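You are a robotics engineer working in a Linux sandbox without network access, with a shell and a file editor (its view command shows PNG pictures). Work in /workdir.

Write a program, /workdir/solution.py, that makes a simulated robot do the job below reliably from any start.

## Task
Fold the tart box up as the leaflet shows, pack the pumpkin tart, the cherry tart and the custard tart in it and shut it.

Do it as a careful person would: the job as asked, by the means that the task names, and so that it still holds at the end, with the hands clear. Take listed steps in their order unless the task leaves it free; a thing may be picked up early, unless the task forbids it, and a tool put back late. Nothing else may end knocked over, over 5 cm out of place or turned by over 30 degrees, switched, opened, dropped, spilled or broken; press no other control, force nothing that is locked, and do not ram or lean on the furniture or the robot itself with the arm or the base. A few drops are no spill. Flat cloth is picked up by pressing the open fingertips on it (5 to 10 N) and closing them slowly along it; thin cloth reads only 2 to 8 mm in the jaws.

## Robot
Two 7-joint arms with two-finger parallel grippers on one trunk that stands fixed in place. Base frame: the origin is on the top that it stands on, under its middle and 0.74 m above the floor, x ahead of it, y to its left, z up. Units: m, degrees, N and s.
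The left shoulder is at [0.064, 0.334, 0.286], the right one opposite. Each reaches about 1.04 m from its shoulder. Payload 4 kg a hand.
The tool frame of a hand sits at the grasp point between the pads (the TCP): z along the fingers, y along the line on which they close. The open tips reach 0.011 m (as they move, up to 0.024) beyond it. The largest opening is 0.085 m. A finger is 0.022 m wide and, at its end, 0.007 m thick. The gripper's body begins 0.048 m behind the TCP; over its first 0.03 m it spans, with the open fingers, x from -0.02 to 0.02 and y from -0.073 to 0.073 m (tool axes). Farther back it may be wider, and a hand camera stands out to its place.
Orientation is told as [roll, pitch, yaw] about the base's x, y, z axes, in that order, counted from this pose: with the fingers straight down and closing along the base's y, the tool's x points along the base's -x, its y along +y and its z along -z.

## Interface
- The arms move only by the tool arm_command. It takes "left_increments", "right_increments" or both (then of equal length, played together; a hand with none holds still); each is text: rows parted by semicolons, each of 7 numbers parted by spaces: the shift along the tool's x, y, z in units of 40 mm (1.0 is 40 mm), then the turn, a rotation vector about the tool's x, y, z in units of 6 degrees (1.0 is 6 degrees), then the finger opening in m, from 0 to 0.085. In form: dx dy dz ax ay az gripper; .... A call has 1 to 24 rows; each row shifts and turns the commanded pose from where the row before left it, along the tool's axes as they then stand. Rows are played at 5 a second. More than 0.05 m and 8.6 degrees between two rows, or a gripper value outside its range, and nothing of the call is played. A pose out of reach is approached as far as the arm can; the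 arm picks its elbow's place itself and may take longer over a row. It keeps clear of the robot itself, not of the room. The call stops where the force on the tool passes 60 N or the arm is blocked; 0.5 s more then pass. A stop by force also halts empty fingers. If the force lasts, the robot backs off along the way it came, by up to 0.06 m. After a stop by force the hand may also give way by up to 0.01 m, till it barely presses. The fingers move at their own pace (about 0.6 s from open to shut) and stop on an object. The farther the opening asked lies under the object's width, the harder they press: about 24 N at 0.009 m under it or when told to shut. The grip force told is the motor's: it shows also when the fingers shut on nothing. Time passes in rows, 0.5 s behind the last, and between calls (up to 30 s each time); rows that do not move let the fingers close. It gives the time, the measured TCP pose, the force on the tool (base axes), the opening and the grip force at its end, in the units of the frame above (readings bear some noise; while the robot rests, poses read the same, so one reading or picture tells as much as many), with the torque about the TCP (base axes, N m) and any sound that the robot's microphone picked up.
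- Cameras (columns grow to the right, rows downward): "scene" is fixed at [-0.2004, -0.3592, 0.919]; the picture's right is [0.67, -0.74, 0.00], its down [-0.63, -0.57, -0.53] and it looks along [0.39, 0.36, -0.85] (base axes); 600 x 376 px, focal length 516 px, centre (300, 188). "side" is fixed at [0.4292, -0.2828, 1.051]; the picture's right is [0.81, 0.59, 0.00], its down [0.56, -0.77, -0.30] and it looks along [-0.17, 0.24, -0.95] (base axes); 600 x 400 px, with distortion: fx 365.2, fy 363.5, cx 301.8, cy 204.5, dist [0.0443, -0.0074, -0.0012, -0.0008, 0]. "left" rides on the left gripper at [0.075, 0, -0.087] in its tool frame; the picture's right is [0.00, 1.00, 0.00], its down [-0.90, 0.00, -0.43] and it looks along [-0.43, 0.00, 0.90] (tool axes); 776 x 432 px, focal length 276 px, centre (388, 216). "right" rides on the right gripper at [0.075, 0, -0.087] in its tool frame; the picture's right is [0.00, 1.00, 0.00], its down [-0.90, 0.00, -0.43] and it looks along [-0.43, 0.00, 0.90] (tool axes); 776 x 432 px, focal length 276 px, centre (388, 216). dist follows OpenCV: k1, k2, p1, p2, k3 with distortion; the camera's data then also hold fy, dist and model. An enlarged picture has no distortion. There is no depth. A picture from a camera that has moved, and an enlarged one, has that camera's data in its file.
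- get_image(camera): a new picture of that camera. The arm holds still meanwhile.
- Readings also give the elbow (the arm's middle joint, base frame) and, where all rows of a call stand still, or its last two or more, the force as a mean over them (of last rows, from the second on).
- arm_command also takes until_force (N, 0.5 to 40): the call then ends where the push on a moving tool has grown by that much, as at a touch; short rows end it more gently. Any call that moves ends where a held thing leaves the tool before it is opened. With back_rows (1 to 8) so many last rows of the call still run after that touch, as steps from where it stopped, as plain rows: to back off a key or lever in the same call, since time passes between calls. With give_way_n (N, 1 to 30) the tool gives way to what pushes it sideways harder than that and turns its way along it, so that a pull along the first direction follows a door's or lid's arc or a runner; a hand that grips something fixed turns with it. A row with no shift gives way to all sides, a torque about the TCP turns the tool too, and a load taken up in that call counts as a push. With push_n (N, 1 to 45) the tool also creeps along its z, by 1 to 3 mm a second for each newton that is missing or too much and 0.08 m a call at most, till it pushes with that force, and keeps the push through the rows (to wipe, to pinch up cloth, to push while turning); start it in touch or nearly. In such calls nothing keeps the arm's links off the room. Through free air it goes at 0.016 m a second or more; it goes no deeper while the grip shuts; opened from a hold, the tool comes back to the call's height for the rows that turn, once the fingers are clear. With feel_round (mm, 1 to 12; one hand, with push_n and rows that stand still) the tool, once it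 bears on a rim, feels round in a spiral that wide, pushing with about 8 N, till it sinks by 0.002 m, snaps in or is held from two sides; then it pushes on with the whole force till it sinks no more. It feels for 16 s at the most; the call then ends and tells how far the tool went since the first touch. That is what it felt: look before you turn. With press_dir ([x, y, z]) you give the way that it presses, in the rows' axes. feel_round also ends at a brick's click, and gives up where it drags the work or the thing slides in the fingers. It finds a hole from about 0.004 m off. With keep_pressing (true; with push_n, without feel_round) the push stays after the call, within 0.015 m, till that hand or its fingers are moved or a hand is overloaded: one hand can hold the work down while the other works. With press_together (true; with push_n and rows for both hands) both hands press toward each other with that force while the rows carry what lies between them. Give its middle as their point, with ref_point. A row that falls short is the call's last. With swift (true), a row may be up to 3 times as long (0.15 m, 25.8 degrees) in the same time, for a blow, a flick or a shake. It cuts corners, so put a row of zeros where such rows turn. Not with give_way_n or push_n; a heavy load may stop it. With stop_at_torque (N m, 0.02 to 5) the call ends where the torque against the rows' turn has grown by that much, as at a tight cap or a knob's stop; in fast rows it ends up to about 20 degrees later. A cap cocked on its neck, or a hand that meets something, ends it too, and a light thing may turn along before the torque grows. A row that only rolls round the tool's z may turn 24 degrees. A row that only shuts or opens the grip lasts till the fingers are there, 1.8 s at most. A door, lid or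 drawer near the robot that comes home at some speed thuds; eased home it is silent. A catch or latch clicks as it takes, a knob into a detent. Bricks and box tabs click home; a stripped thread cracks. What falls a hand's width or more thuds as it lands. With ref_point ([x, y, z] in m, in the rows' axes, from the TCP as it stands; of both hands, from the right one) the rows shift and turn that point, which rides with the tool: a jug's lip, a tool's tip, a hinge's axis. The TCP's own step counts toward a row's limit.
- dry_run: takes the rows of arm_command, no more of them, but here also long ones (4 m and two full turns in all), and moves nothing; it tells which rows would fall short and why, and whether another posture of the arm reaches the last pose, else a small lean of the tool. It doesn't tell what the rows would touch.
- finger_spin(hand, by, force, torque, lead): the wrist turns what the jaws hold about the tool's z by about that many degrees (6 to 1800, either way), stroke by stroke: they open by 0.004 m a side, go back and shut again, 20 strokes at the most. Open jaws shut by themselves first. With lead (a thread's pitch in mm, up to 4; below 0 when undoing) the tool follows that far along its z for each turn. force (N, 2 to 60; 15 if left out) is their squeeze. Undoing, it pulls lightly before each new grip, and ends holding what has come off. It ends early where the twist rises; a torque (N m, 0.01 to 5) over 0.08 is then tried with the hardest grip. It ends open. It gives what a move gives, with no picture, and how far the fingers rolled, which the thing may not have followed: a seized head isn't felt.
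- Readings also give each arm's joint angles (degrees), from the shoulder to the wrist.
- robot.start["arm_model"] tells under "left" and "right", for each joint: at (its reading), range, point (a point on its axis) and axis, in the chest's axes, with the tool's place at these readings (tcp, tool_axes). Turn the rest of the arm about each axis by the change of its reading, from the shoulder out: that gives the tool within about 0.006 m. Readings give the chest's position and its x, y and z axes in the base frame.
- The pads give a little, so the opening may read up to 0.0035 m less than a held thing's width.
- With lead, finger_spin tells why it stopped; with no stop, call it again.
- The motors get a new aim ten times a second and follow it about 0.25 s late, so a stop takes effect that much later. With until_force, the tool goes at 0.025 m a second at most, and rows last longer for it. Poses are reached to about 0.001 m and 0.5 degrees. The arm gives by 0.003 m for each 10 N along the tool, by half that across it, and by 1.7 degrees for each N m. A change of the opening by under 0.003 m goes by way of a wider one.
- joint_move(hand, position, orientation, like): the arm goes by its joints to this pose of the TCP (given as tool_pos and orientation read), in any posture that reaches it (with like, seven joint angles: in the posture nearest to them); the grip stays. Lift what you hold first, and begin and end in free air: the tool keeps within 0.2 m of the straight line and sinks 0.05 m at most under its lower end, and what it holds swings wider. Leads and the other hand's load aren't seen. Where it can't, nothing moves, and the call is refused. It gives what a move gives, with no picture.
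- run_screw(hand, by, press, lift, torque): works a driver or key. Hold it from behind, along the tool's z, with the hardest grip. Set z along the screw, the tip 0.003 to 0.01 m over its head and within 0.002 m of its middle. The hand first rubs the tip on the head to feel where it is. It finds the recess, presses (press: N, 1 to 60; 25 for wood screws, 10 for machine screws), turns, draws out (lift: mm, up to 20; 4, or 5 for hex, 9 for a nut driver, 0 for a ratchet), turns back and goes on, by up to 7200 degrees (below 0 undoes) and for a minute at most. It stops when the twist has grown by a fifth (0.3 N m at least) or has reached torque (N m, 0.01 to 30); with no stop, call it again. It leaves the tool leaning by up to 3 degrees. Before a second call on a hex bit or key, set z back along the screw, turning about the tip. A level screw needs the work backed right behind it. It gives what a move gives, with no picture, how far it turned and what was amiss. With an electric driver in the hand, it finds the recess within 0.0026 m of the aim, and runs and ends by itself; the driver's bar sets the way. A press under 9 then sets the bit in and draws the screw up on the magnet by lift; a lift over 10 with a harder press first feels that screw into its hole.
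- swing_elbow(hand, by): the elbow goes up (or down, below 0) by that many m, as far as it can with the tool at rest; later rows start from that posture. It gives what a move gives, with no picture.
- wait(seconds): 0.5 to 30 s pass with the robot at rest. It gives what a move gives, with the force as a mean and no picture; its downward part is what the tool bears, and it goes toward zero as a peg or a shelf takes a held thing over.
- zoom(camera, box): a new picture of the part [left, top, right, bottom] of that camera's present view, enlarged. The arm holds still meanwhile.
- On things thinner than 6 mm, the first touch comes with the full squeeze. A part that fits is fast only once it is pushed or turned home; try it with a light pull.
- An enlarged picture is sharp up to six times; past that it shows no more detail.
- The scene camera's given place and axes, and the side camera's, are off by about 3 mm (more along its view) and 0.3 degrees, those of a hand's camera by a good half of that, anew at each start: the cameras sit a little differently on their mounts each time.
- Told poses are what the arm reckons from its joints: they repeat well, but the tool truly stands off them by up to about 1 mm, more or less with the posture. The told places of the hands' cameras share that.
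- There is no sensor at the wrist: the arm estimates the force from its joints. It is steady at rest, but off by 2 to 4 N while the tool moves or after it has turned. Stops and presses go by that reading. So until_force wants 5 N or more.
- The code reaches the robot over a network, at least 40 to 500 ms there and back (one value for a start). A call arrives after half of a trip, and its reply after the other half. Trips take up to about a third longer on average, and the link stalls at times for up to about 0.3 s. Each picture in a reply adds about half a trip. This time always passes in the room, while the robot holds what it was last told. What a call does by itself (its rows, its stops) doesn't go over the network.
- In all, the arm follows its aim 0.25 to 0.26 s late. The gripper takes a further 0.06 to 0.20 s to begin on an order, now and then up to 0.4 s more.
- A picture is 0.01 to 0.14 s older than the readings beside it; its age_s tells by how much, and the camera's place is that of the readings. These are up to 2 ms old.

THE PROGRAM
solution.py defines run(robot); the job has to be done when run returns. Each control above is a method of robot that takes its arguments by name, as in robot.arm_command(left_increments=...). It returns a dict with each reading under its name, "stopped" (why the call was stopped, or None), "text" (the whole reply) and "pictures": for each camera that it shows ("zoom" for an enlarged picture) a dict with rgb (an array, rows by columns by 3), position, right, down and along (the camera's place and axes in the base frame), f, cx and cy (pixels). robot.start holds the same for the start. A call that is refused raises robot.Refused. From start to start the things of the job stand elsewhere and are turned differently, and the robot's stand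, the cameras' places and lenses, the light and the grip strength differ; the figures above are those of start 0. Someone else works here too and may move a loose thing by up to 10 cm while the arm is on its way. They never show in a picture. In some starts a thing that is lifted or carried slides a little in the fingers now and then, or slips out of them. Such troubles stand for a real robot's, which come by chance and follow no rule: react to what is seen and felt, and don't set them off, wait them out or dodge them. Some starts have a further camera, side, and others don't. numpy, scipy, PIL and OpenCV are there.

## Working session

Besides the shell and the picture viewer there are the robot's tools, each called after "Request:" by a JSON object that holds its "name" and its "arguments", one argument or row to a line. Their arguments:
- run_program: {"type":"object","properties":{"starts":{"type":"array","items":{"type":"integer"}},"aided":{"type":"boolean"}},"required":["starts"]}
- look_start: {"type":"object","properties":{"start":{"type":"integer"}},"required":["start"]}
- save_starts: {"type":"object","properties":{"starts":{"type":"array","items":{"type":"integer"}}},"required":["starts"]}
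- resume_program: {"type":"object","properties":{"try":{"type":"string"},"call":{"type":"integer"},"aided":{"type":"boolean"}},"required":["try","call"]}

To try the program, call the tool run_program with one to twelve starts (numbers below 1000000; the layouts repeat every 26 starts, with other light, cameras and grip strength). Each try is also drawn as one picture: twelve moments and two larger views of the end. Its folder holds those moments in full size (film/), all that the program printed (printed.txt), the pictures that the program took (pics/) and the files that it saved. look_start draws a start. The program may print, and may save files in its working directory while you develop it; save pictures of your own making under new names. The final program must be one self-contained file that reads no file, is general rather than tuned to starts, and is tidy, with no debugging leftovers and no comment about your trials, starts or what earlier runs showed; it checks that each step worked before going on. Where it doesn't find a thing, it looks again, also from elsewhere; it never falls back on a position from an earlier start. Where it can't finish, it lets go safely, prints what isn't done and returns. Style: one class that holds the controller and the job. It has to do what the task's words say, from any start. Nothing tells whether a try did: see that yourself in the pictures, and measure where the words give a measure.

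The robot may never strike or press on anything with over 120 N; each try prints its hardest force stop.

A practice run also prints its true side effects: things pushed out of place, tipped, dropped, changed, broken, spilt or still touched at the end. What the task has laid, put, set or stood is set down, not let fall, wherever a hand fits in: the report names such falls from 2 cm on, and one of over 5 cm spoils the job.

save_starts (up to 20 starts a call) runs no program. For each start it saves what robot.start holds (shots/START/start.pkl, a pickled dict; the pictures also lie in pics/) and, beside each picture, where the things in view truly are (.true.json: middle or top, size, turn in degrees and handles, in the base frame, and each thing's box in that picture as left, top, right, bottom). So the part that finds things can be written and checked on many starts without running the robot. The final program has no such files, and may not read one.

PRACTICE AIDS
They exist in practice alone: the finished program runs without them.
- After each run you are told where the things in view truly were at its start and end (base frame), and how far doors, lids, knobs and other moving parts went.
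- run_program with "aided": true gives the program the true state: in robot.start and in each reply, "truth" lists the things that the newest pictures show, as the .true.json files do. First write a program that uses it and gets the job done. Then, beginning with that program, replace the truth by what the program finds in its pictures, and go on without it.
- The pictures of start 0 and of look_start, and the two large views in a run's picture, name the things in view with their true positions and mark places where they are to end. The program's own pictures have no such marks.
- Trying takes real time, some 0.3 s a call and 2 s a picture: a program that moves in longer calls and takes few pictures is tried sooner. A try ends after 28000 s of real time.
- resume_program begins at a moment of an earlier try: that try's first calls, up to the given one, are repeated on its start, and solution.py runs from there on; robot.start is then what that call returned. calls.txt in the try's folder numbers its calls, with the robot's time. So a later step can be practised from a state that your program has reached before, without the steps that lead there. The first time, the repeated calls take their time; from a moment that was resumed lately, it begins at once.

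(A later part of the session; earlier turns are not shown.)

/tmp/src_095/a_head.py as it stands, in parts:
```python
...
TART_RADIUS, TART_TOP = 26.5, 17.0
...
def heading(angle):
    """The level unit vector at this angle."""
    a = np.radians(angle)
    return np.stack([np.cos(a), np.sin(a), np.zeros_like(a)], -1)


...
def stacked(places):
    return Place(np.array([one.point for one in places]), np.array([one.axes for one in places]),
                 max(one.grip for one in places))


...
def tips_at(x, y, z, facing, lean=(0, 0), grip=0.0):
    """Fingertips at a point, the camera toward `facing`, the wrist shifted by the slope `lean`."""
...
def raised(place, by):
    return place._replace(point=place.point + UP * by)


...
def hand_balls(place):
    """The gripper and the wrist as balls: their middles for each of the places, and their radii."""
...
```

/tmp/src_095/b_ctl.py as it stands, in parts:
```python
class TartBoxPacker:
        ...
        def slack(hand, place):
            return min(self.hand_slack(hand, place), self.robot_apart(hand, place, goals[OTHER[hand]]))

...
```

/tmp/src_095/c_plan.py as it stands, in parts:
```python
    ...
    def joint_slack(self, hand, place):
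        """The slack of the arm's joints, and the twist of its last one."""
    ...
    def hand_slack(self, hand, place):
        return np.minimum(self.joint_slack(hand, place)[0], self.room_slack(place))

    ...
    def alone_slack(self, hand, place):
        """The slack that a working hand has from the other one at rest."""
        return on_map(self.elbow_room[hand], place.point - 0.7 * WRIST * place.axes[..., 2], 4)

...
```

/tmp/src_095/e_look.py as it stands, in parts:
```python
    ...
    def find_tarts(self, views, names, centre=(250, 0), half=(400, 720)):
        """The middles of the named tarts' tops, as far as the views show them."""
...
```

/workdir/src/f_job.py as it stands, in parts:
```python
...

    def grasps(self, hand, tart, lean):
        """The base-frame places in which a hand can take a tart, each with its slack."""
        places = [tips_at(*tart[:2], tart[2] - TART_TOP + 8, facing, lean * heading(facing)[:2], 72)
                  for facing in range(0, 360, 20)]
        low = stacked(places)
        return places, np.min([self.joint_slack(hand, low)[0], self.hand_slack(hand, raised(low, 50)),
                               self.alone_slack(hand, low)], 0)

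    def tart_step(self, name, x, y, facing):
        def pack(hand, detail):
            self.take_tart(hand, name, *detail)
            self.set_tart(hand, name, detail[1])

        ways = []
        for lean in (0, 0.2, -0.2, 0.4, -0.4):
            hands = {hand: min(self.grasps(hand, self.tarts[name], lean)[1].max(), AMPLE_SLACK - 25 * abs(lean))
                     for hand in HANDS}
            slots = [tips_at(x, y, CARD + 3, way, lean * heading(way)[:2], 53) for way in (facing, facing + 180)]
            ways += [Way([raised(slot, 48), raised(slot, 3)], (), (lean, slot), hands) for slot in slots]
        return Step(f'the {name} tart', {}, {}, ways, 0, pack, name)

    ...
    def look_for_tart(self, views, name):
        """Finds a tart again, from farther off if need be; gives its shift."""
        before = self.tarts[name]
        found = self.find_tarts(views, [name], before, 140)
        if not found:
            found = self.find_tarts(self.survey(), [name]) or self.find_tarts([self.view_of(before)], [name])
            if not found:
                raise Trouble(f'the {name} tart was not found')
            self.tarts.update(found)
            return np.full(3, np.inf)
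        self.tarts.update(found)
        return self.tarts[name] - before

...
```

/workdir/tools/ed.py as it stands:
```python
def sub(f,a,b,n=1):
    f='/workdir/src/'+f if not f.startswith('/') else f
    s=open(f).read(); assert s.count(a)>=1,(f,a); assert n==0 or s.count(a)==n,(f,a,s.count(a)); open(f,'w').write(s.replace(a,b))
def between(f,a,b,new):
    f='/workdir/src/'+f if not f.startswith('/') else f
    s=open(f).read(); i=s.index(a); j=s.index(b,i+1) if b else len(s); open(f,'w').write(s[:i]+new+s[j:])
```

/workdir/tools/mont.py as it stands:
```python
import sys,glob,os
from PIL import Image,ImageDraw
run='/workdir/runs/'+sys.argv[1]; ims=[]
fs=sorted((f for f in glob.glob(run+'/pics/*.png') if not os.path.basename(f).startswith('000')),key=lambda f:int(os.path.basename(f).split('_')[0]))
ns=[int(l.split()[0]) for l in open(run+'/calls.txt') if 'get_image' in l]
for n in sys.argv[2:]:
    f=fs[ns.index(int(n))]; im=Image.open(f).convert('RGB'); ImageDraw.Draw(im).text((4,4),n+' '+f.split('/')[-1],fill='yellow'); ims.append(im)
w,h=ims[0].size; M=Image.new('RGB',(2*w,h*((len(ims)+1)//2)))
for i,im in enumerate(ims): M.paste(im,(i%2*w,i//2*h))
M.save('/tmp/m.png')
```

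```bash
cd /workdir; cp -r src /tmp/src_101; grep -n get_image runs/101_start210/calls.txt | tail -42 | awk -F'[: ]' '{printf "%s ", $2}'; echo; tail -70 runs/101_start210/calls.txt | awk '{printf "%s:%s ", $1, substr($4,1,3)}'; echo; awk '{printf "%s:%s:%s ", $1, $2, substr($4,1,3)} END {print ""}' <(sed -n '175,330p' runs/101_start222/calls.txt); grep -n "def find_tarts" -A48 src/*.py | cut -d- -f3- | head -80
```

```text
265 269 270 280 281 290 291 296 297 309 310 313 314 321 322 324 325 332 333 339 345 346 348 350 356 357 362 368 369 371 377 378 380 386 387 389 395 396 400 406 407 409 
345:get 346:get 347:arm 348:get 349:arm 350:get 351:arm 352:arm 353:arm 354:arm 355:arm 356:get 357:get 358:arm 359:arm 360:arm 361:arm 362:get 363:arm 364:arm 365:arm 366:arm 367:arm 368:get 369:get 370:arm 371:get 372:arm 373:arm 374:arm 375:arm 376:arm 377:get 378:get 379:arm 380:get 381:arm 382:arm 383:arm 384:arm 385:arm 386:get 387:get 388:arm 389:get 390:arm 391:arm 392:arm 393:arm 394:arm 395:get 396:get 397:arm 398:arm 399:arm 400:get 401:arm 402:arm 403:arm 404:arm 405:arm 406:get 407:get 408:arm 409:get 410:arm 411:arm 412:arm 413:arm 414:arm 
175:350.0:arm 176:352.4:arm 177:354.7:arm 178:356.4:arm 179:357.5:swi 180:360.1:arm 181:362.5:arm 182:364.9:arm 183:366.1:swi 184:367.0:arm 185:368.2:swi 186:368.3:get 187:368.6:get 188:370.2:arm 189:371.6:arm 190:372.9:arm 191:373.0:get 192:373.2:get 193:376.9:arm 194:380.6:wai 195:383.4:arm 196:385.2:arm 197:385.4:get 198:385.6:get 199:390.5:arm 200:394.6:joi 201:394.7:get 202:394.9:get 203:396.3:arm 204:400.9:joi 205:402.3:arm 206:404.0:arm 207:407.4:arm 208:410.4:arm 209:411.6:swi 210:413.9:arm 211:415.2:swi 212:416.6:arm 213:418.0:swi 214:419.9:arm 215:420.0:get 216:420.2:get 217:423.6:arm 218:426.0:arm 219:427.3:swi 220:429.0:arm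 221:429.1:get 222:429.3:get 223:430.9:arm 224:432.3:arm 225:433.5:arm 226:433.6:get 227:433.8:get 228:435.6:arm 229:436.9:arm 230:439.6:arm 231:441.0:arm 232:443.0:arm 233:445.6:arm 234:449.6:arm 235:451.7:arm 236:452.9:arm 237:454.3:arm 238:456.5:arm 239:457.9:arm 240:459.8:arm 241:460.6:arm 242:461.9:arm 243:463.9:arm 244:464.1:get 245:464.3:get 246:474.3:arm 247:478.2:joi 248:479.4:arm 249:479.5:get 250:479.7:get 251:480.9:arm 252:482.4:arm 253:483.8:arm 254:486.4:arm 255:489.1:arm 256:490.7:arm 257:492.6:arm 258:492.7:get 259:492.9:get 260:497.1:arm 261:497.2:get 262:497.5:get 263:499.5:arm 264:502.8:arm 265:504.6:arm 266:507.1:arm 267:508.9:arm 268:510.5:arm 269:512.6:arm 270:513.5:arm 271:514.7:arm 272:515.6:swi 273:517.0:arm 274:518.3:swi 275:520.9:arm 276:522.5:swi 277:523.9:arm 278:525.1:arm 279:526.3:swi 280:527.9:arm 281:529.5:arm 282:531.3:arm 283:532.2:arm 284:533.1:swi 285:534.5:arm 286:535.5:arm 287:537.0:arm 288:538.5:swi 289:554.8:joi 290:554.9:get 291:555.1:get 292:568.9:arm 293:572.1:arm 294:574.5:arm 295:576.4:arm 296:578.9:arm 297:580.0:swi 298:581.6:arm 299:583.2:swi 300:585.1:arm 301:585.2:get 302:585.5:get 303:586.7:arm 304:588.1:arm 305:589.8:arm 306:591.3:arm 307:593.4:arm 308:595.2:arm 309:595.3:get 310:595.6:get 311:599.0:arm 312:600.2:arm 313:601.2:arm 314:603.5:swi 315:603.6:get 316:603.9:get 317:605.9:arm 318:609.1:arm 319:611.0:arm 320:613.6:arm 321:614.8:arm 322:616.4:arm 323:617.7:swi 324:619.8:arm 325:620.7:arm 326:621.8:arm 327:623.8:swi 328:625.0:arm 329:625.9:swi 330:628.5:arm 
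src/e_look.py:48:    def find_tarts(self, views, names, centre=(250, 0), half=(400, 720)):
        """The middles of the named tarts' tops, as far as the views show them."""
        found, merits = {}, {}
        for view in views:
            lens = self.camera(view)[0]
            for name, point, merit in self.spot_tarts(view, centre, half, BOARD_HEIGHT + TART_TOP):
                merit += unit(lens - point)[2]
                if name in names and merit > merits.get(name, 0):
                    height = self.height_under(point) + TART_TOP
                    found[name], merits[name] = lens + (point - lens) * (height - lens[2]) / (point - lens)[2], merit
        return found

    def height_under(self, point):
        """The height of what a tart at this point stands on: the board, the card or the table."""
        if outside_by(PANELS['floor'][1], in_box(point, self.pose)) < 0:
            return CARD
        return BOARD_HEIGHT * (self.board is None or outside_by(BOARD_OUTLINE, in_box(point, self.board)) < 0)

    def boxed(self, name):
        """Whether this tart was last seen within the box's walls."""
        return outside_by(PANELS['floor'][1], in_box(self.tarts[name], self.pose)) < -18

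    def chart(self, views):
        """Finds the tarts and their board in the views, and maps the room round them."""
        self.tarts = self.find_tarts(views, TARTS)
        if self.tarts:
            points, normals = along_outline(BOARD_OUTLINE, 5.0)
            self.board = self.sweep(views, points + UP * BOARD_HEIGHT, bearing(normals),
                                    np.median(list(self.tarts.values()), 0)[:2], np.array([100, 100]),
                                    np.arange(-90, 90, 3.0))[0]
        self.chart_table(views)
        self.chart_room()

    def take_stock(self):
        """Finds the flat blank and the tarts, and learns the cameras' errors and the room."""
        for _ in range(2):
            views = self.survey()
            pose = self.find_box(views).pose
            self.learn_tint(views, pose)
            fit = self.fit_box(views, pose, self.folds, dict.fromkeys(CREASES, 0.3), learn=True)
            if fit.agreement > 0.7:
                break
        else:
            raise Trouble('the blank was not found')
        self.pose = fit.pose
        self.chart(views)
        for turn_number in range(4):
            if len(self.tarts) == len(TARTS) and all(self.free_at(tart, 75) for tart in self.tarts.values()):
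                return
```

```bash
cd /workdir; cat src/c_plan.py
```

```text
    # ================================================================ room to move
    # Each slack is in mm, or scaled to count alike.

    def arm_line(self, hand, place):
        """The shoulder, the elbow and the wrist, with the elbow up."""
        shoulder, wrist = self.shoulder[hand], place.point - WRIST * place.axes[..., 2]
        length = np.linalg.norm(wrist - shoulder, axis=-1, keepdims=True)
        along = np.minimum((UPPER_ARM ** 2 + length ** 2 - FOREARM ** 2) / (2 * length), UPPER_ARM)
        out = (wrist - shoulder) / length
        return shoulder, shoulder + out * along + unit(UP - out * out[..., 2:]) * np.sqrt(
            UPPER_ARM ** 2 - along ** 2), wrist

    def joint_slack(self, hand, place):
        """The slack of the arm's joints, and the twist of its last one."""
        shoulder, elbow, wrist = self.arm_line(hand, place)
        down, forearm, side = place.axes[..., 2], unit(wrist - elbow), unit(np.cross(UP, wrist - shoulder))
        length = np.linalg.norm(wrist - shoulder, axis=-1)
        bend = np.degrees(np.arctan2(dot(np.cross(forearm, down), side), dot(forearm, down)))
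        swerve = np.degrees(np.abs(np.arcsin(dot(down, side))))
        twist = np.degrees(np.arctan2(dot(forearm, place.axes[..., 1]), dot(forearm, place.axes[..., 0])))
        # The arm has to pass in front of the mast once it reaches in as far as that.
        inward = -np.sign(shoulder[1])
        mast = np.maximum(inward * dot(MAST_AT_ELBOW - shoulder, side) - 60, -inward * wrist[..., 1] - 90)
        lean = self.lean_room[hand] + dot(elbow - shoulder, np.cross(side, UP))
        return np.min([length - 254, 718 - length, 3 * (bend - 4), 2 * (110 - bend), 3 * (2.5 * bend - swerve),
                       1.5 * (168 - np.abs(twist)), mast, lean], 0), twist

    def room_slack(self, place):
        middles, radii = hand_balls(place)
        return (on_map(self.room, middles, 2) - radii).min(-1) - 2

    def hand_slack(self, hand, place):
        return np.minimum(self.joint_slack(hand, place)[0], self.room_slack(place))

    def link_gaps(self, hand, place, other):
        """The gaps between the two arms' links; the last is that between the hands, taken as rods."""
        links = []
        for side, where in ((hand, place), (OTHER[hand], other)):
            joints = [*self.arm_line(side, where), where.point - 100 * where.axes[..., 2]]
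            links.append(list(zip(joints, joints[1:], LINK_GIRTHS)))
        return np.array(np.broadcast_arrays(*(segment_gap(*a, *b) - max(girth_a, girth_b)
                                              for (*a, girth_a), (*b, girth_b) in itertools.product(*links))))

    def arms_apart(self, hand, place, other):
        return self.link_gaps(hand, place, other)[:-1].min(0)

    def robot_apart(self, hand, place, other):
        return np.minimum(self.arms_apart(hand, place, other), hands_apart(place, other))

    def chart_rests(self):
        """Finds where each hand can wait, high up near its shoulder, and maps the room that this leaves the other."""
        for hand, side in zip(HANDS, (1, -1)):
            # No camera sees behind the shoulder, so the elbow may lean back only as far as there is room beside it.
            beside = self.shoulder[hand] + np.array([(50, side * out, 0) for out in range(300)])
            self.lean_room[hand] = max(np.cumprod(on_map(self.free, beside)).sum() - 100, 35)
            places = [tips_at(*(self.shoulder[hand] + radius * heading(side * angle))[:2], height, side * (angle + 115))
                      for height in (240, 320) for radius, angle in (
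                          (320, -45), (290, -45), (290, -20), (290, 10), (250, -40), (250, 5), (220, -45), (220, 35),
                          (185, -20), (185, 10), (185, 70))]
            slacks = [self.hand_slack(hand, place) for place in places]
            self.rests[hand] = [place for place, slack in zip(places, slacks) if slack > min(5, max(slacks) - 1)]
            work = Place(MAP_POINTS[::4, ::4] + 90 * UP, FINGERS_DOWN, 0)
            gaps = np.array([self.link_gaps(OTHER[hand], work, rest).min(0) for rest in self.rests[hand]])
            self.elbow_room[OTHER[hand]] = np.minimum.accumulate(gaps[..., ::side], 2)[..., ::side].max(0)

    def alone_slack(self, hand, place):
        """The slack that a working hand has from the other one at rest."""
        return on_map(self.elbow_room[hand], place.point - 0.7 * WRIST * place.axes[..., 2], 4)

    def off_card(self, place, card):
        """The slack between a hand and the standing parts of the box."""
        middles, radii = hand_balls(place)
        return (card.query(in_box(middles, self.pose))[0] - radii).min(-1) - 8

    def card_slack(self, folds, poses):
        """The slack of the card in the room, and of its footing on the table."""
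        if len(poses) > 3000:
            return np.concatenate([self.card_slack(folds, part) for part in np.array_split(poses, 4)])
        feet = [(x, y, 0) for x in (-60, 60) for y in (-55, 55 if folds['back'] > 20 else 110)]
        return np.minimum(1.5 * (on_map(self.room, placed(card_points(folds, 30), poses), 2).min(-1) - 5),
                          on_map(self.table, placed(feet, poses)).min(-1))

    # ================================================================ travelling

    def crossing(self, hand, start, goal, height, bulge):
        """A path up to a height, across it in a bow, and down."""
        ends = np.array([(*place.point[:2], max(place.point[2], height)) for place in (start, goal)])
        both = stacked([start, goal])
        arm, twist = bearing(self.arm_line(hand, both)[2] - self.shoulder[hand]), self.joint_slack(hand, both)[1]
        twist += wrap(bearing(both.axes[..., 0]) - arm - twist)
        spin = wrap(arm[1] - arm[0]) + twist[1] - twist[0]
        tilt = Rotation.from_matrix(start.axes.T @ yawed(-spin) @ goal.axes).as_rotvec()
        count = max(np.hypot(np.linalg.norm(ends[1] - ends[0]), 3 * bulge) / 34,
                    np.hypot(spin, np.degrees(np.linalg.norm(tilt))) / 8.3)
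        share = np.linspace(0, 1, int(count) + 2)
        across = ends[0] + np.outer(share, ends[1] - ends[0]) + np.outer(
            bulge * np.sin(np.pi * share), heading(bearing(ends[1] - ends[0]) + 90))
        up, down = (np.linspace(place.point, end, int(np.ceil((end - place.point)[2] / 34)), endpoint=False)
                    for place, end in zip((start, goal), ends))
        share = np.r_[np.zeros(len(up)), share, np.ones(len(down))]
        axes = yawed(share * spin) @ start.axes @ Rotation.from_rotvec(np.outer(share, tilt)).as_matrix()
        return Place(np.vstack([up, across, down[::-1]]), axes, max(start.grip, goal.grip))

    def leg(self, hand, start, goal, other=None):
        """The best path of one hand past the room, the card and the other hand, and its cost."""
        best, card = (np.inf, None), card_above(self.folds, 50)
        for height, bulge in itertools.product((0, 130, 170, 210, 260, 370), (0, 50, -50, 120, -120)):
            path = self.crossing(hand, start, goal, height, bulge)
            rows = np.arange(len(path.point))
            if len(rows) + 0.5 >= best[0]:
                continue
            slack = np.minimum(self.hand_slack(hand, path), self.off_card(path, card))
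            if other is not None:
                slack = np.minimum(slack, self.robot_apart(hand, path, other))
            # A tight start or goal excuses the rows next to it.
            excuse = np.maximum(8 - slack[0] - 1.5 * rows, min(8 - slack[-1], 16) - 1.5 * rows[::-1])
            least = (slack + excuse.clip(0)).min()
            cost = len(rows) + 50 * np.exp(-least / 5) if least > LEAST_SLACK else np.inf
            if cost < best[0]:
                best = (cost, [Place(point, axes, goal.grip) for point, axes in zip(path.point, path.axes)])
        return best

    def travel(self, goals):
        """Brings both hands to base-frame places: together if they can, else in turn, if need be by way of a rest."""
        paths = {hand: self.leg(hand, self.aim[hand], goals[hand])[1] for hand in HANDS}
        balked, self.balked = self.balked, None
        if all(paths.values()) and not balked:
            rows = max(map(len, paths.values()))
            paths = {hand: path + path[-1:] * (rows - len(path)) for hand, path in paths.items()}
            gaps = self.robot_apart('left', stacked(paths['left']), stacked(paths['right']))
            if gaps.min() > min(15, gaps[0] - 1, gaps[-1] - 1):
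                self.move(paths, 45)
                return self.resync(*HANDS)
        orders = [[(hand, goals[hand]), (OTHER[hand], goals[OTHER[hand]])] for hand in HANDS]
        orders += [[(order[1][0], rest)] + order for order in orders for rest in self.rests[order[1][0]]]
        best = (np.inf, [])
        for order in orders:
            places, total, legs = dict(self.aim), 200 * (order[0][0] == balked), []
            for hand, goal in order:
                if total < best[0]:
                    cost, path = self.leg(hand, places[hand], goal, places[OTHER[hand]])
                    places[hand], total, legs = goal, total + cost, legs + [{hand: path}]
            best = min(best, (total, legs), key=lambda option: option[0])
        if not best[1]:
            raise Trouble('the hands found no clear path')
        for leg in best[1]:
            self.move(leg, 45)
        return self.resync(*HANDS)

    def travel_alone(self, hand, places):
        """Brings one hand to the first of its base-frame places, and the other out of the way of them all."""
        idle = OTHER[hand]
        rests = [self.aim[idle]] * int(fingertips(self.aim[idle])[2] > 230) + self.rests[idle]
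        gaps = [min(self.robot_apart(hand, stacked(places), rest).min(), 40) for rest in rests]
        if max(gaps) < 3 * LEAST_SLACK:
            raise Trouble('the idle hand found no place out of the way')
        self.travel({hand: places[0], idle: rests[np.argmax(gaps)]})

    # ================================================================ where the box has to lie

    def keys_slack(self, hand, keys, poses, most, least=LEAST_SLACK, alone=False):
        """For each box pose, the slack of a hand at its key places, which it must reach without unwinding.

        The slack is at most `most`, and is not worked out further once it is down to `least`.
        """
        slack, twist = np.minimum(np.full(len(poses), AMPLE_SLACK), most), np.full(len(poses), np.nan)
        for key in keys:
            live = np.flatnonzero(slack > least)
            place = in_base(key, poses[live])
            joints, turned = self.joint_slack(hand, place)
            slack[live] = np.minimum(slack[live], np.where(np.abs(turned - twist[live]) > 180, -np.inf, joints))
            twist[live] = turned
            if fingertips(key)[2] < 8:
                slack[live] = np.minimum(slack[live], on_map(self.table, place.point))
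            if alone:
                slack[live] = np.minimum(slack[live], self.alone_slack(hand, place))
        for key in keys:
            live = np.flatnonzero(slack > least)
            slack[live] = np.minimum(slack[live], self.room_slack(in_base(key, poses[live])))
        return slack

    def best_ways(self, step, folds, poses):
        """For each box pose, the best slack for a step and what gives it: the numbers of hand, way and help."""
        best, choice = np.full(len(poses), LEAST_SLACK), np.zeros((len(poses), 3), int)
        card = np.minimum(self.card_slack(folds, poses), self.card_slack({**folds, **step.folds}, poses))
        if step.tart and not self.boxed(step.tart):
            tart = dot(yawed(-poses[:, 2]), (self.tarts[step.tart] - poses * (1, 1, 0))[:, None])
            card = np.minimum(card, spatial.KDTree(card_points(folds, 30)[:, :2]).query(tart[:, :2])[0] - 75)
        walls = card_above(folds, 12)
        for w, way in enumerate(step.ways):
            caps = [self.help_slack(way.keys, keys, walls if step.force else None) for keys in way.helps]
            for h, hand in enumerate(HANDS):
                most = min(way.hands[hand], AMPLE_SLACK - 13 * (self.tried.count((step.name, h, w)) // 2 * 2))
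                own = self.keys_slack(hand, way.keys, poses, np.minimum(card, most), best, not way.helps)
                for k, keys in enumerate(way.helps or [None]):
                    live = np.flatnonzero(np.minimum(own, caps[k] if keys else np.inf) > best)
                    slack = own[live]
                    if keys and live.size:
                        slack = self.keys_slack(OTHER[hand], keys, poses[live], np.minimum(slack, caps[k]), best[live])
                        live, slack = live[slack > best[live]], slack[slack > best[live]]
                        pairs = [*itertools.zip_longest(way.keys, keys, fillvalue=keys[-1]), (way.keys[0], keys[-1])]
                        for pair in pairs if live.size else ():
                            places = [in_base(key, poses[live]) for key in pair]
                            slack = np.minimum(slack, self.arms_apart(hand, *places))
                    choice[live[slack > best[live]]] = h, w, k
                    best[live] = np.maximum(best[live], slack)
        return best, choice

    @staticmethod
    def help_slack(work, keys, walls):
        """The slack of the helping hand from the working one; if it holds the card down, from the walls too."""
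        slack = 2 * min(hands_apart(stacked(work), key).min() for key in keys) + 6
        if walls is None:
            return slack
        middles, radii = hand_balls(stacked(keys))
        lean = np.linalg.norm(keys[-1].axes[:2, 2])
        return min(slack, 3 * (walls.query(middles)[0] - radii).min() + 12, AMPLE_SLACK - 25 * lean)

    @staticmethod
    def holds_to_move(folds):
        """Box-frame places by which the box can be moved: pressed on while it is flat, else pinched by a wall."""
        if folds['lid'] > 55:
            return []
        pinches = [tips_at(84 * s, -25, 12, facing, grip=30)
                   for s in (1, -1) if folds['side', s] > 60 for facing in (90, -90)]
        if is_locked(folds):
            pinches += [tips_at(45 * s, -73, 12, facing, grip=30) for s in (1, -1) for facing in (0, 180)]
        return pinches or [tips_at(x, y, CARD, facing) for facing in (45, 135, 225, 315)
                           for x, y in ((0, 0), (55, 0), (-55, 0), (0, -50), (0, 50), (0, 160), (0, 230))]

    def plan_moves(self, steps):
        """Chooses for each step a pose for the box, so that it has room and is moved little.

        Gives the plan's cost and, for each step, the pose before it and the moves that lead on from there: the hand,
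        its hold and the box's poses on the way.
        """
        xs, ys = (np.arange(low + (at - low) % 18, high, 18) for at, low, high in zip(self.pose, (0, -420), (540, 420)))
        yaws = self.pose[2] + np.arange(36) * 10.0
        poses = np.stack(np.meshgrid(xs, ys, yaws, indexing='ij'), -1)
        stages = list(itertools.accumulate([self.folds] + [step.folds for step in steps], lambda a, b: {**a, **b}))
        tightest = min(0, self.card_slack(self.folds, self.pose) - 1)
        usable = np.max([self.card_slack(folds, poses.reshape(-1, 3)) for folds in (stages[0], stages[-1])], 0)
        usable = usable.reshape(poses.shape[:3]) > tightest
        poses, count = poses[usable], usable.sum()
        number = np.pad(np.where(usable, np.cumsum(usable).reshape(usable.shape) - 1, -1), ((1,), (1,), (0,)),
                        constant_values=-1)
        pairs = []
        for offset in list(itertools.product((-1, 0, 1), repeat=3))[:13]:
            twin = np.roll(number, offset, (0, 1, 2))
            pairs.append(np.column_stack([number.ravel(), twin.ravel()])[((number >= 0) & (twin >= 0)).ravel()])
        one, two = np.vstack(pairs).astype(np.int32).T
        stride = np.linalg.norm(wrap(poses[one] - poses[two]) * (1, 1, 1.5), axis=1) / 400
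        value, plans, known = np.zeros(count), [], {}
        for step, folds in reversed(list(zip(steps, stages))):
            slack = self.best_ways(step, folds, poses)[0]
            value += np.where(slack > LEAST_SLACK, 8 * np.exp(-slack / 7), 1000 if step is not steps[0] else 1e6)
            # Layer 0 of the graph is the box at rest, each other layer the box in one hold; the last node is the goal.
            holds = list(itertools.product(HANDS, self.holds_to_move(folds)))
            card, nodes = self.card_slack(folds, poses), np.arange(count, dtype=np.int32)
            goal = (len(holds) + 1) * count
            edges = [(np.full_like(nodes, goal), nodes, value + 1)]
            for layer, (hand, hold) in enumerate(holds, 1):
                key = hand, hold.point.tobytes(), hold.axes.tobytes()
                if key not in known:
                    # A fingertip that drags the flat blank cannot turn it.
                    most = np.where((poses[:, 2] == yaws[0]) | (hold.grip > 0), AMPLE_SLACK, LEAST_SLACK)
                    known[key] = self.keys_slack(hand, [hold], poses, most, alone=True)
                fits = (known[key] > 3) & (card > (tightest if step is steps[0] else 0))
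                toll = 1 + 6 * np.exp(-np.minimum(known[key], card).clip(-20) / 7)
                go = fits[one] & fits[two]
                edges += [(nodes[fits], nodes[fits] + layer * count, 0.7 + 0.3 * toll[fits]),
                          (one[go] + layer * count, two[go] + layer * count,
                           stride[go] * (toll[one[go]] + toll[two[go]]) / 2)]
            a, b, cost = map(np.concatenate, zip(*edges))
            value, onward = csgraph.dijkstra(sparse.csr_matrix((cost, (a, b)), (goal + 1,) * 2), directed=False,
                                             indices=goal, return_predecessors=True)
            value = value[:count] - 1
            plans.insert(0, (holds, onward, goal))
        node, plan = np.argmin(np.linalg.norm(poses - self.pose, axis=1)), {}
        total = value[node]
        for step, (holds, onward, goal) in zip(steps, plans):
            route = [node]
            while onward[route[-1]] != goal:
                route.append(onward[route[-1]])
            plan[step.name] = poses[node], [(*holds[layer - 1], poses[np.array(list(part)) % count])
                                            for layer, part in itertools.groupby(route, lambda n: n // count) if layer]
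            node = route[-1]
        return total, plan
```

```bash
cd /workdir; python tools/mont.py 101_start210 339 348 400 409; cp /tmp/m.png /tmp/m1.png; python tools/mont.py 101_start222 244 245 258 259; cp /tmp/m.png /tmp/m2.png; cat src/e_look.py | sed -n '1,47p;96,200p'
```

```text
    # ================================================================ looking

    def survey(self):
        """Pictures of the whole table from high up, three from each hand."""
        rounds, views = {}, []
        for hand, side in zip(HANDS, (1, -1)):
            places = [tips_at(x, side * y, 335, side * facing, -lean * heading(side * facing)[:2])
                      for x, y, facing, lean in ((325, 160, 90, 0.08), (360, 150, 0, 0.25), (340, 160, -90, 0.25))]
            rounds[hand] = places[::-1] if self.reading(hand, 'joint angles')[6] > -25 else places
        if self.room is None:
            first, second = sorted(HANDS, key=lambda hand: self.aim[hand].point @ self.shoulder[hand])
            try:
                self.jump(first, rounds[first][0])
            except self.robot.Refused:
                first, second = second, first
                self.jump(first, rounds[first][0])
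            self.jump(second, rounds[second][0])
        else:
            self.travel({hand: rounds[hand][0] for hand in HANDS})
        for stop in range(3):
            self.move({hand: [rounds[hand][stop]] for hand in HANDS})
            views += [self.snap(hand) for hand in HANDS]
        self.resync(*HANDS)
        return views

    def view_of(self, point, avoid=()):
        """Brings a hand over a point and takes a picture; `avoid` lists camera places that were used before."""
        choices = []
        for hand, angle, radius, height, facing in itertools.product(
                HANDS, range(0, 360, 45), (40, 110, 190), (200, 320), (-50, 0, 50)):
            place = tips_at(*(point + radius * heading(angle))[:2], height, angle + facing)
            lens = place.point + place.axes @ (75, 0, -87)
            if self.hand_slack(hand, place) > 8 and all(np.linalg.norm(lens - used) > 130 for used in avoid):
                choices.append((radius + abs(height - 320) / 2 + abs(abs(facing) - 50) / 2, hand, place))
        if not choices:
            raise Trouble('no camera can be brought there')
        _, hand, place = min(choices, key=lambda choice: choice[0])
        self.travel_alone(hand, [place])
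        return self.snap(hand)

    def find_box(self, views):
        """The best fit of the box, folded as it is, anywhere on the table."""
        slack = {name: 3.0 if self.folds[name] > 10 else 0.5 for name in CREASES}
        return best_of(self.fit_box(views, pose, self.folds, slack) for pose in self.search_box(
            views, (250, 0), np.array([260, 440]), np.arange(-180, 180, 2.5)))

                return
            spot = np.mean(list(self.tarts.values()), 0) if self.tarts else (220, 480 * (-1) ** turn_number, 0)
            views.append(self.view_of(np.array(spot), [view.origin for view in views[6:]]))
            self.chart(views)
        if len(self.tarts) < len(TARTS):
            raise Trouble('not every tart was found')

    def free_at(self, point, radius):
        return self.free[near_points([point], radius)].all()

    def glance(self):
        """Makes sure, from where the hands are, that the box still lies where it did."""
        fit, _ = self.see_box([self.snap(hand) for hand in HANDS], {}, 30)
        if fit.agreement < 0.45 or self.distance(self.pose, fit.pose) > 12:
            raise Trouble('the box is not where it was')
        self.pose = fit.pose

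    def look(self, worked=()):
        """Lifts the hands and finds the box and its folds again, from elsewhere too if that leaves a doubt."""
        self.lift_hands(*HANDS, height=card_points(self.folds)[:, 2].max().clip(40, 140) + 150)
        views = [self.snap(hand) for hand in HANDS]
        fit, sure = self.see_box(views, worked)
        with contextlib.suppress(Trouble):
            while not sure and len(views) < 4:
                views.append(self.view_of(self.pose * (1, 1, 0), [view.origin for view in views]))
                fit, sure = self.see_box(views, worked)
        if fit.agreement < 0.6:
            views = self.survey()
            self.pose = self.find_box(views).pose
            fit, _ = self.see_box(views, worked)
        if fit.agreement < 0.55:
            raise Trouble('the box was not found')
        self.pose, self.folds = fit.pose, fit.folds
        return views

    @staticmethod
    def distance(one, two):
        return np.linalg.norm((one - two)[:2]) + 2.5 * abs(wrap(one[2] - two[2]))

    def see_box(self, views, worked, trust=3):
        """The best fit of the box to these views, and whether they leave no doubt of it.

        `worked` holds the angles to which creases were to be folded; they may have stayed anywhere short of them.
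        A fit that is not as expected has to beat one that is by the score `trust`.
        """
        def fit_from(pose, folds):
            fit = self.fit_box(views, pose, folds, slack)
            return fit._replace(score=fit.score - trust * differs(fit, self.pose, self.folds))

        def differs(fit, pose, folds):
            return self.distance(fit.pose, pose) > 7 or any(abs(fit.folds[name] - folds[name]) > 15 for name in worked)

        if is_locked(self.folds) and 'inner' not in worked:
            self.folds.update(LOCKED_FOLDS)
        slack = {name: 12.0 if name in worked else 4.0 if self.folds[name] > 10 else 1.0 for name in CREASES}
        fits = [fit_from(self.pose, self.folds)]
        if fits[0].agreement < 0.84:
            fits += [fit_from(self.pose + 13 * heading(self.pose[2] + way), self.folds) for way in range(0, 360, 45)]
        for half, spin, enough in ((44, 14, 0.78), (130, 44, 0.7)):
            if best_of(fits).agreement < enough:
                fits += [fit_from(pose, self.folds) for pose in self.search_box(
                    views, self.pose[:2], np.array([half, half]), self.pose[2] + np.arange(-spin, spin, 2))]
        for _ in range(2 if worked else 0):
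            best = fit_from(best_of(fits).pose, best_of(fits).folds)
            guesses = [{name: share * worked[name] for name in worked} for share in np.arange(10) / 8]
            fits = [best] + [fit for fit in fits if self.distance(fit.pose, best.pose) > 7] + [
                fit_from(best.pose, {**best.folds, **guess}) for guess in guesses]
        best = best_of(fits)
        lead = best.score - max([0] + [fit.score for fit in fits if differs(fit, best.pose, best.folds)])
        witnesses = sum(len(self.edges_in(view, best.pose, best.folds).index) > 50 for view in views)
        clear_lead = lead > (25 if differs(best, best.pose, self.folds) else 6)
        return best, best.agreement > 0.68 and best.doubt < 2.2 and clear_lead and witnesses > bool(worked)
```

View /tmp/m1.png

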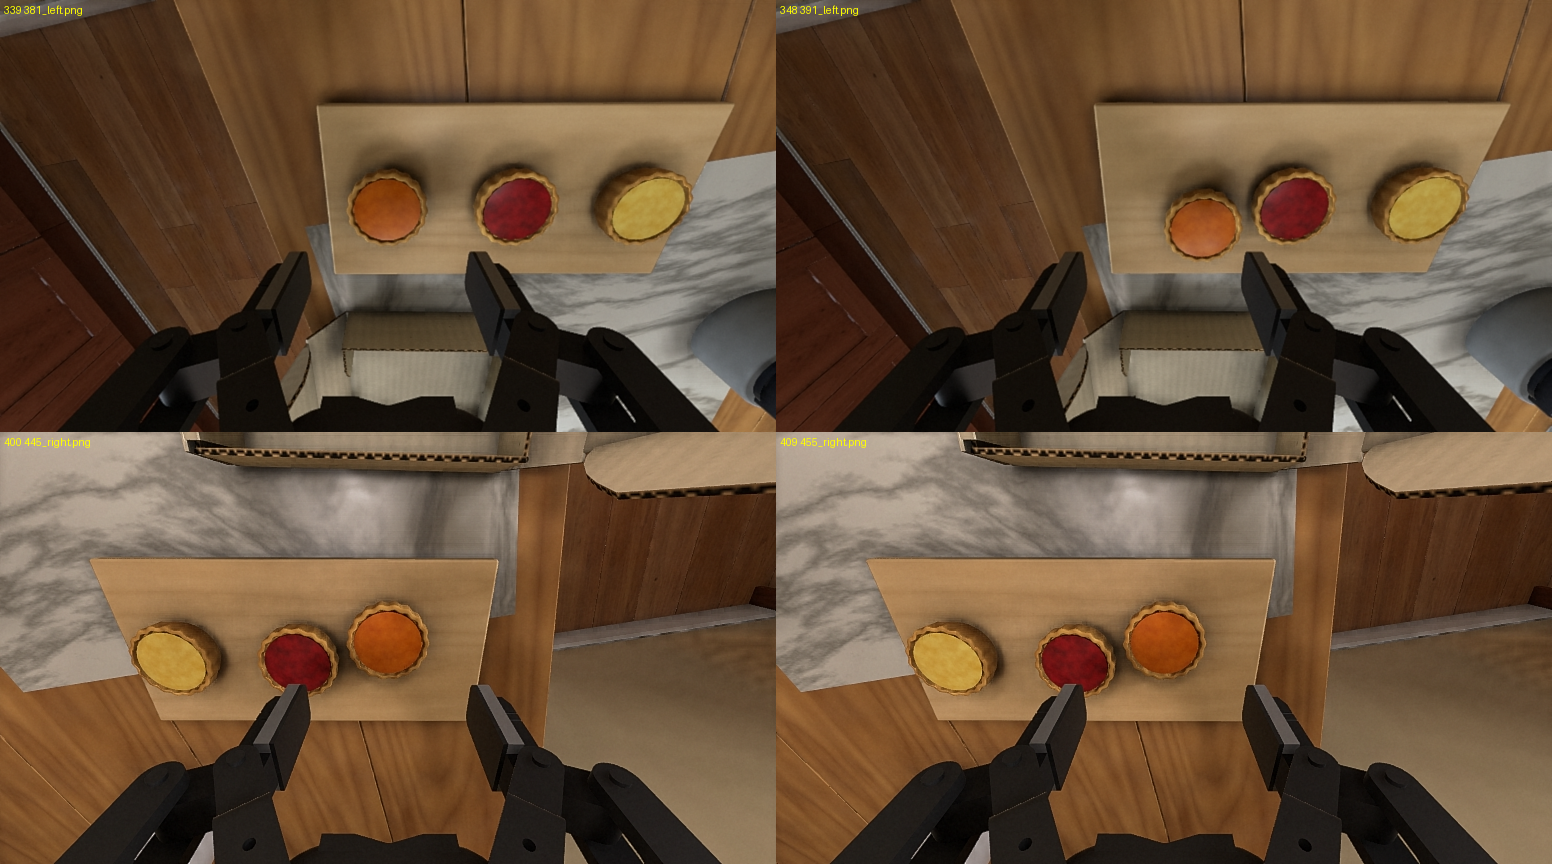

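View /tmp/m2.png

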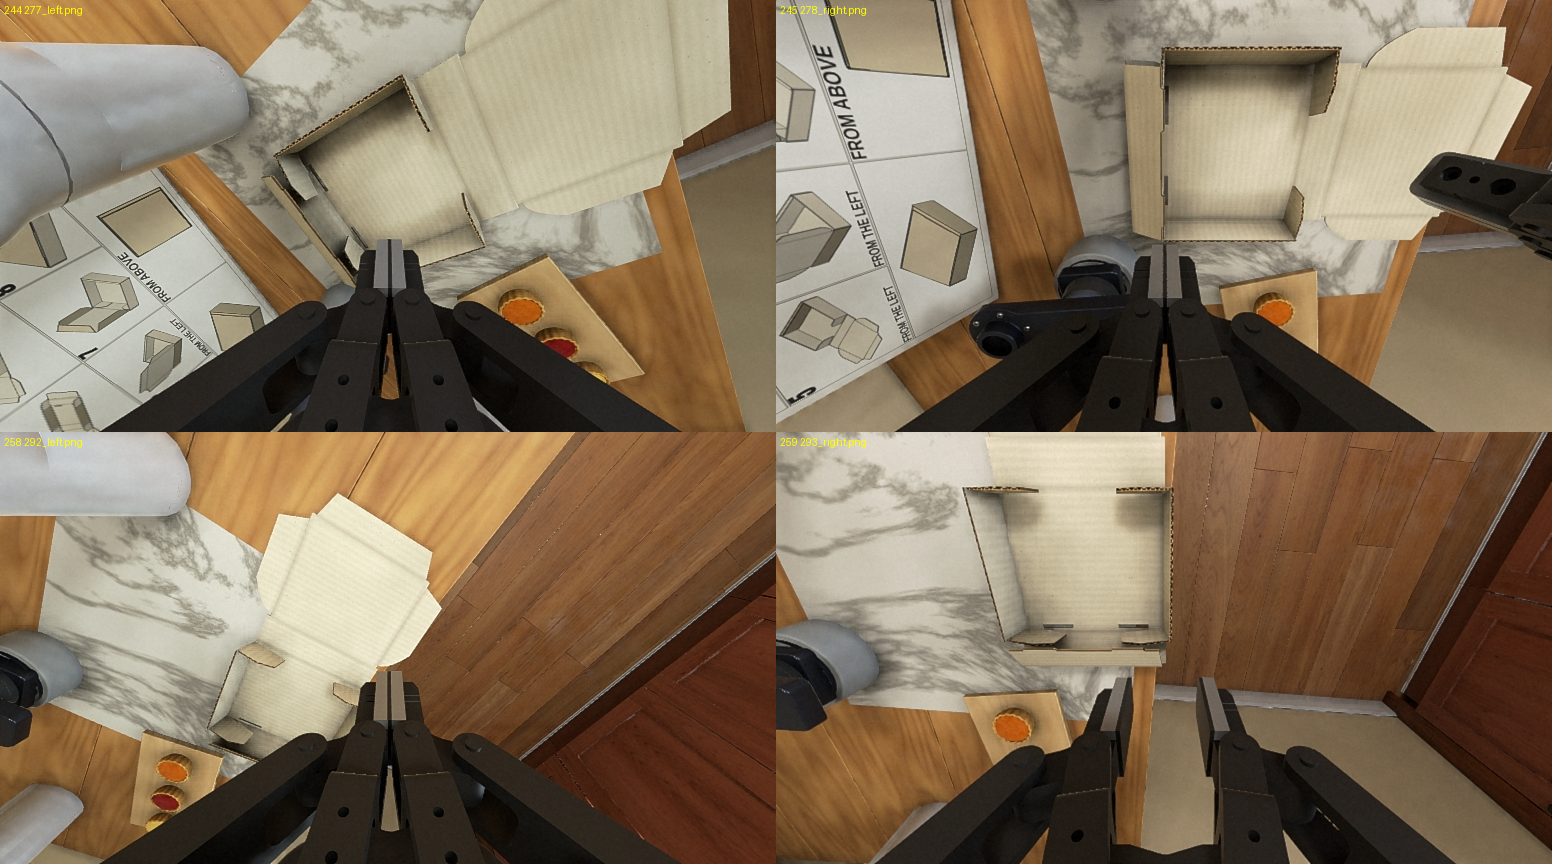

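```bash
cd /workdir/tools; cat > e1.py <<'E'
from ed import *
between('f_job.py', '    def grasps(self', '    def tart_step', '''    def grasps(self, hand, name, lean):
        """The base-frame places in which a hand can take a tart, each with its slack."""
        tart = self.tarts[name]
        places = [tips_at(*tart[:2], tart[2] - TART_TOP + 8, facing, lean * heading(facing)[:2], 72)
                  for facing in range(0, 360, 20)]
        low = stacked(places)
        middles, radii = hand_balls(low)
        off_others = [3 * ((np.linalg.norm(middles - self.tarts[other], axis=-1) - radii)[:, :2].min(1) - TART_RADIUS)
                      for other in self.tarts if other != name]
        return places, np.min([self.joint_slack(hand, low)[0], self.hand_slack(hand, raised(low, 50)),
                               self.alone_slack(hand, low), *off_others], 0)

''')
sub('f_job.py', 'self.grasps(hand, self.tarts[name], lean)', 'self.grasps(hand, name, lean)', 2)
sub('f_job.py', '''        """Finds a tart again, from farther off if need be; gives its shift."""
        before = self.tarts[name]
        found = self.find_tarts(views, [name], before, 140)
        if not found:
''', '''        """Finds a tart and its neighbours again, from farther off if need be; gives its shift."""
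        before = self.tarts[name]
        found = self.find_tarts(views, self.tarts, before, 140)
        if name not in found:
''')
E
python e1.py; cd ..; grep -n "def spot_tarts" -A42 src/d_see.py | cut -d- -f2-; grep -n "def to_view" -A22 src/d_see.py | cut -d- -f2-; cat runs/101_start210/pics/381_left.json | head -c 700; echo; grep -n "def chart_room" -A28 src/*.py | cut -d- -f3-; cat tools/tf.sh
```

```text
294:    def spot_tarts(self, view, centre, half, height):
        """The tarts that a view shows near a point, taken to have their tops at this height: name, place, score."""
        cell, corner = 1.5, np.asarray(centre[:2]) - half - 36
        shape = tuple(np.broadcast_to(2 * (np.asarray(half) + 36) / cell, 2).astype(int))
        laid, valid = self.from_above(view, view.colour, height, corner, cell, shape)
        tint = cv2.GaussianBlur(laid[..., 1:] / (laid[..., :1] + 16), (0, 0), 1.0)
        marks = np.dstack([tint[..., 0], tint[..., 1] - 2 * tint[..., 0]])
        rays = heading(np.arange(0, 360, 22.5))[:, :2] / cell

        def ring(image, radius):
            return np.array([cv2.warpAffine(image, np.float32([[1, 0, -dy], [0, 1, -dx]]), shape[::-1])
                             for dx, dy in rays * radius])

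        seen = ring(valid, 19) * ring(valid, 26) > 0.99
        contrast = np.arctan((ring(marks, 19) - ring(marks, 26)) / 0.2) * seen[..., None]
        score = np.sort(contrast, 0)[2:9].mean(0).max(-1) * (seen.sum(0) >= 13)
        spotted = []
        for peak in np.argwhere((score > 0.55) & (score == ndimage.maximum_filter(score, 21))):
            patch = tuple(slice(max(at - 6, 0), at + 7) for at in peak)
            middle = np.array([part.start for part in patch]) + ndimage.center_of_mass(
                (score[patch] - 0.7 * score[tuple(peak)]).clip(0))
            filling = self.sample(tint, np.vstack([middle + rays * radius for radius in (6, 12, 17)])[:, ::-1])
            colour = np.median(filling, 0)
            blotchy = np.median(np.linalg.norm(filling - colour, axis=1)) / np.linalg.norm(colour)
            for name, (low, high, depth) in FILLINGS.items():
                merit = score[tuple(peak)] - blotchy / 2
                if low < bearing(colour) < high and np.linalg.norm(colour) > depth and merit > 0.55:
                    spotted.append((name, np.array([*(corner + cell * middle), height]), merit))
        return spotted
7:    def to_view(self, hand, picture):
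        colour = cv2.cvtColor(np.asarray(picture['rgb'], np.float32) / 255, cv2.COLOR_RGB2Lab)
        view = View(hand, colour, None, np.array(picture['position']) * 1000,
                    np.array([picture['right'], picture['down'], picture['along']], float),
                    float(picture['f']), np.array([picture['cx'], picture['cy']]) - 0.5)
        return view._replace(clear=self.not_robot(view))

    def not_robot(self, view):
        """The mask of the pixels that show no part of the robot."""
        rows, columns = view.colour.shape[:2]
        v, u = np.mgrid[1.5:rows:4, 1.5:columns:4]
        rays = unit(np.dstack([u - view.centre[0], v - view.centre[1], np.full_like(u, view.focal)]) @ view.axes)
        hidden = np.zeros(u.shape, bool)
        rods = [(np.array(a, float), np.array(b, float), radius) for a, b, radius in MAST]
        for hand in HANDS:
            place, shoulder = self.measured(hand), self.shoulder[hand]
            elbow, wrist = self.reading(hand, 'elbow') * 1000, place.point - place.axes[:, 2] * WRIST
            rods += [(shoulder * (1, 1, 0), shoulder, 50), (shoulder, elbow, 52), (elbow, wrist, 48)]
            blocks = hand_blocks(place.grip)
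            if hand == view.hand:
                blocks = blocks[:-2]
            else:
                rods.append((wrist, place.point - place.axes[:, 2] * 140, 50))
{"position": [0.3022, -0.2677, 0.1919], "right": [-0.9845, 0.175, -0.0008], "down": [0.1579, 0.8903, 0.427], "along": [0.0754, 0.4203, -0.9042], "f": 275.7, "cx": 388.0, "cy": 216.0, "age_s": 0.041}
src/d_see.py:279:    def chart_room(self):
        """Maps how far each point over the table lies from everything that is in the way."""
        cell = 2 * MAP_CELL
        points = np.add(MAP_POINTS[::2, ::2, None], np.outer(np.arange(0, 400, cell), UP), dtype=np.float32)
        x, y, z = np.moveaxis(points, -1, 0)
        overhead = (z > 290) & (x > 0) & (x + np.abs(y) < 620) & (np.abs(y) < 370)
        low = near_points(self.board_points(), 8) | near_points(
            [tart for name, tart in self.tarts.items() if not self.boxed(name)], TART_RADIUS)
        free = (self.free[::2, ::2, None] | overhead) & ~(low[::2, ::2, None] & (z <= 30))
        near = (x < 140) & (z >= 12)
        for a, b, radius in [*MAST, *((shoulder * (1, 1, 0), shoulder, 48) for shoulder in self.shoulder.values())]:
            free[near] &= segment_gap(points[near], points[near], np.array(a), np.array(b)) > radius
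        self.room = signed_distance(free, cell)
        self.chart_rests()

    def spot_tarts(self, view, centre, half, height):
        """The tarts that a view shows near a point, taken to have their tops at this height: name, place, score."""
        cell, corner = 1.5, np.asarray(centre[:2]) - half - 36
        shape = tuple(np.broadcast_to(2 * (np.asarray(half) + 36) / cell, 2).astype(int))
        laid, valid = self.from_above(view, view.colour, height, corner, cell, shape)
        tint = cv2.GaussianBlur(laid[..., 1:] / (laid[..., :1] + 16), (0, 0), 1.0)
        marks = np.dstack([tint[..., 0], tint[..., 1] - 2 * tint[..., 0]])
        rays = heading(np.arange(0, 360, 22.5))[:, :2] / cell

        def ring(image, radius):
            return np.array([cv2.warpAffine(image, np.float32([[1, 0, -dy], [0, 1, -dx]]), shape[::-1])
                             for dx, dy in rays * radius])

        seen = ring(valid, 19) * ring(valid, 26) > 0.99
#!/bin/bash
# offline flow on many maps in parallel
cd /workdir/tools; python -c "import base"; printf '%s\n' "$@" | xargs -P 2 -I{} sh -c 'OMP_NUM_THREADS=1 python t_flow.py {} > /tmp/flow_{}.txt 2>&1'; for k in "$@"; do tr '\n' ' ' < /tmp/flow_$k.txt | sed 's/  */ /g' | cut -c1-600; echo; done
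```

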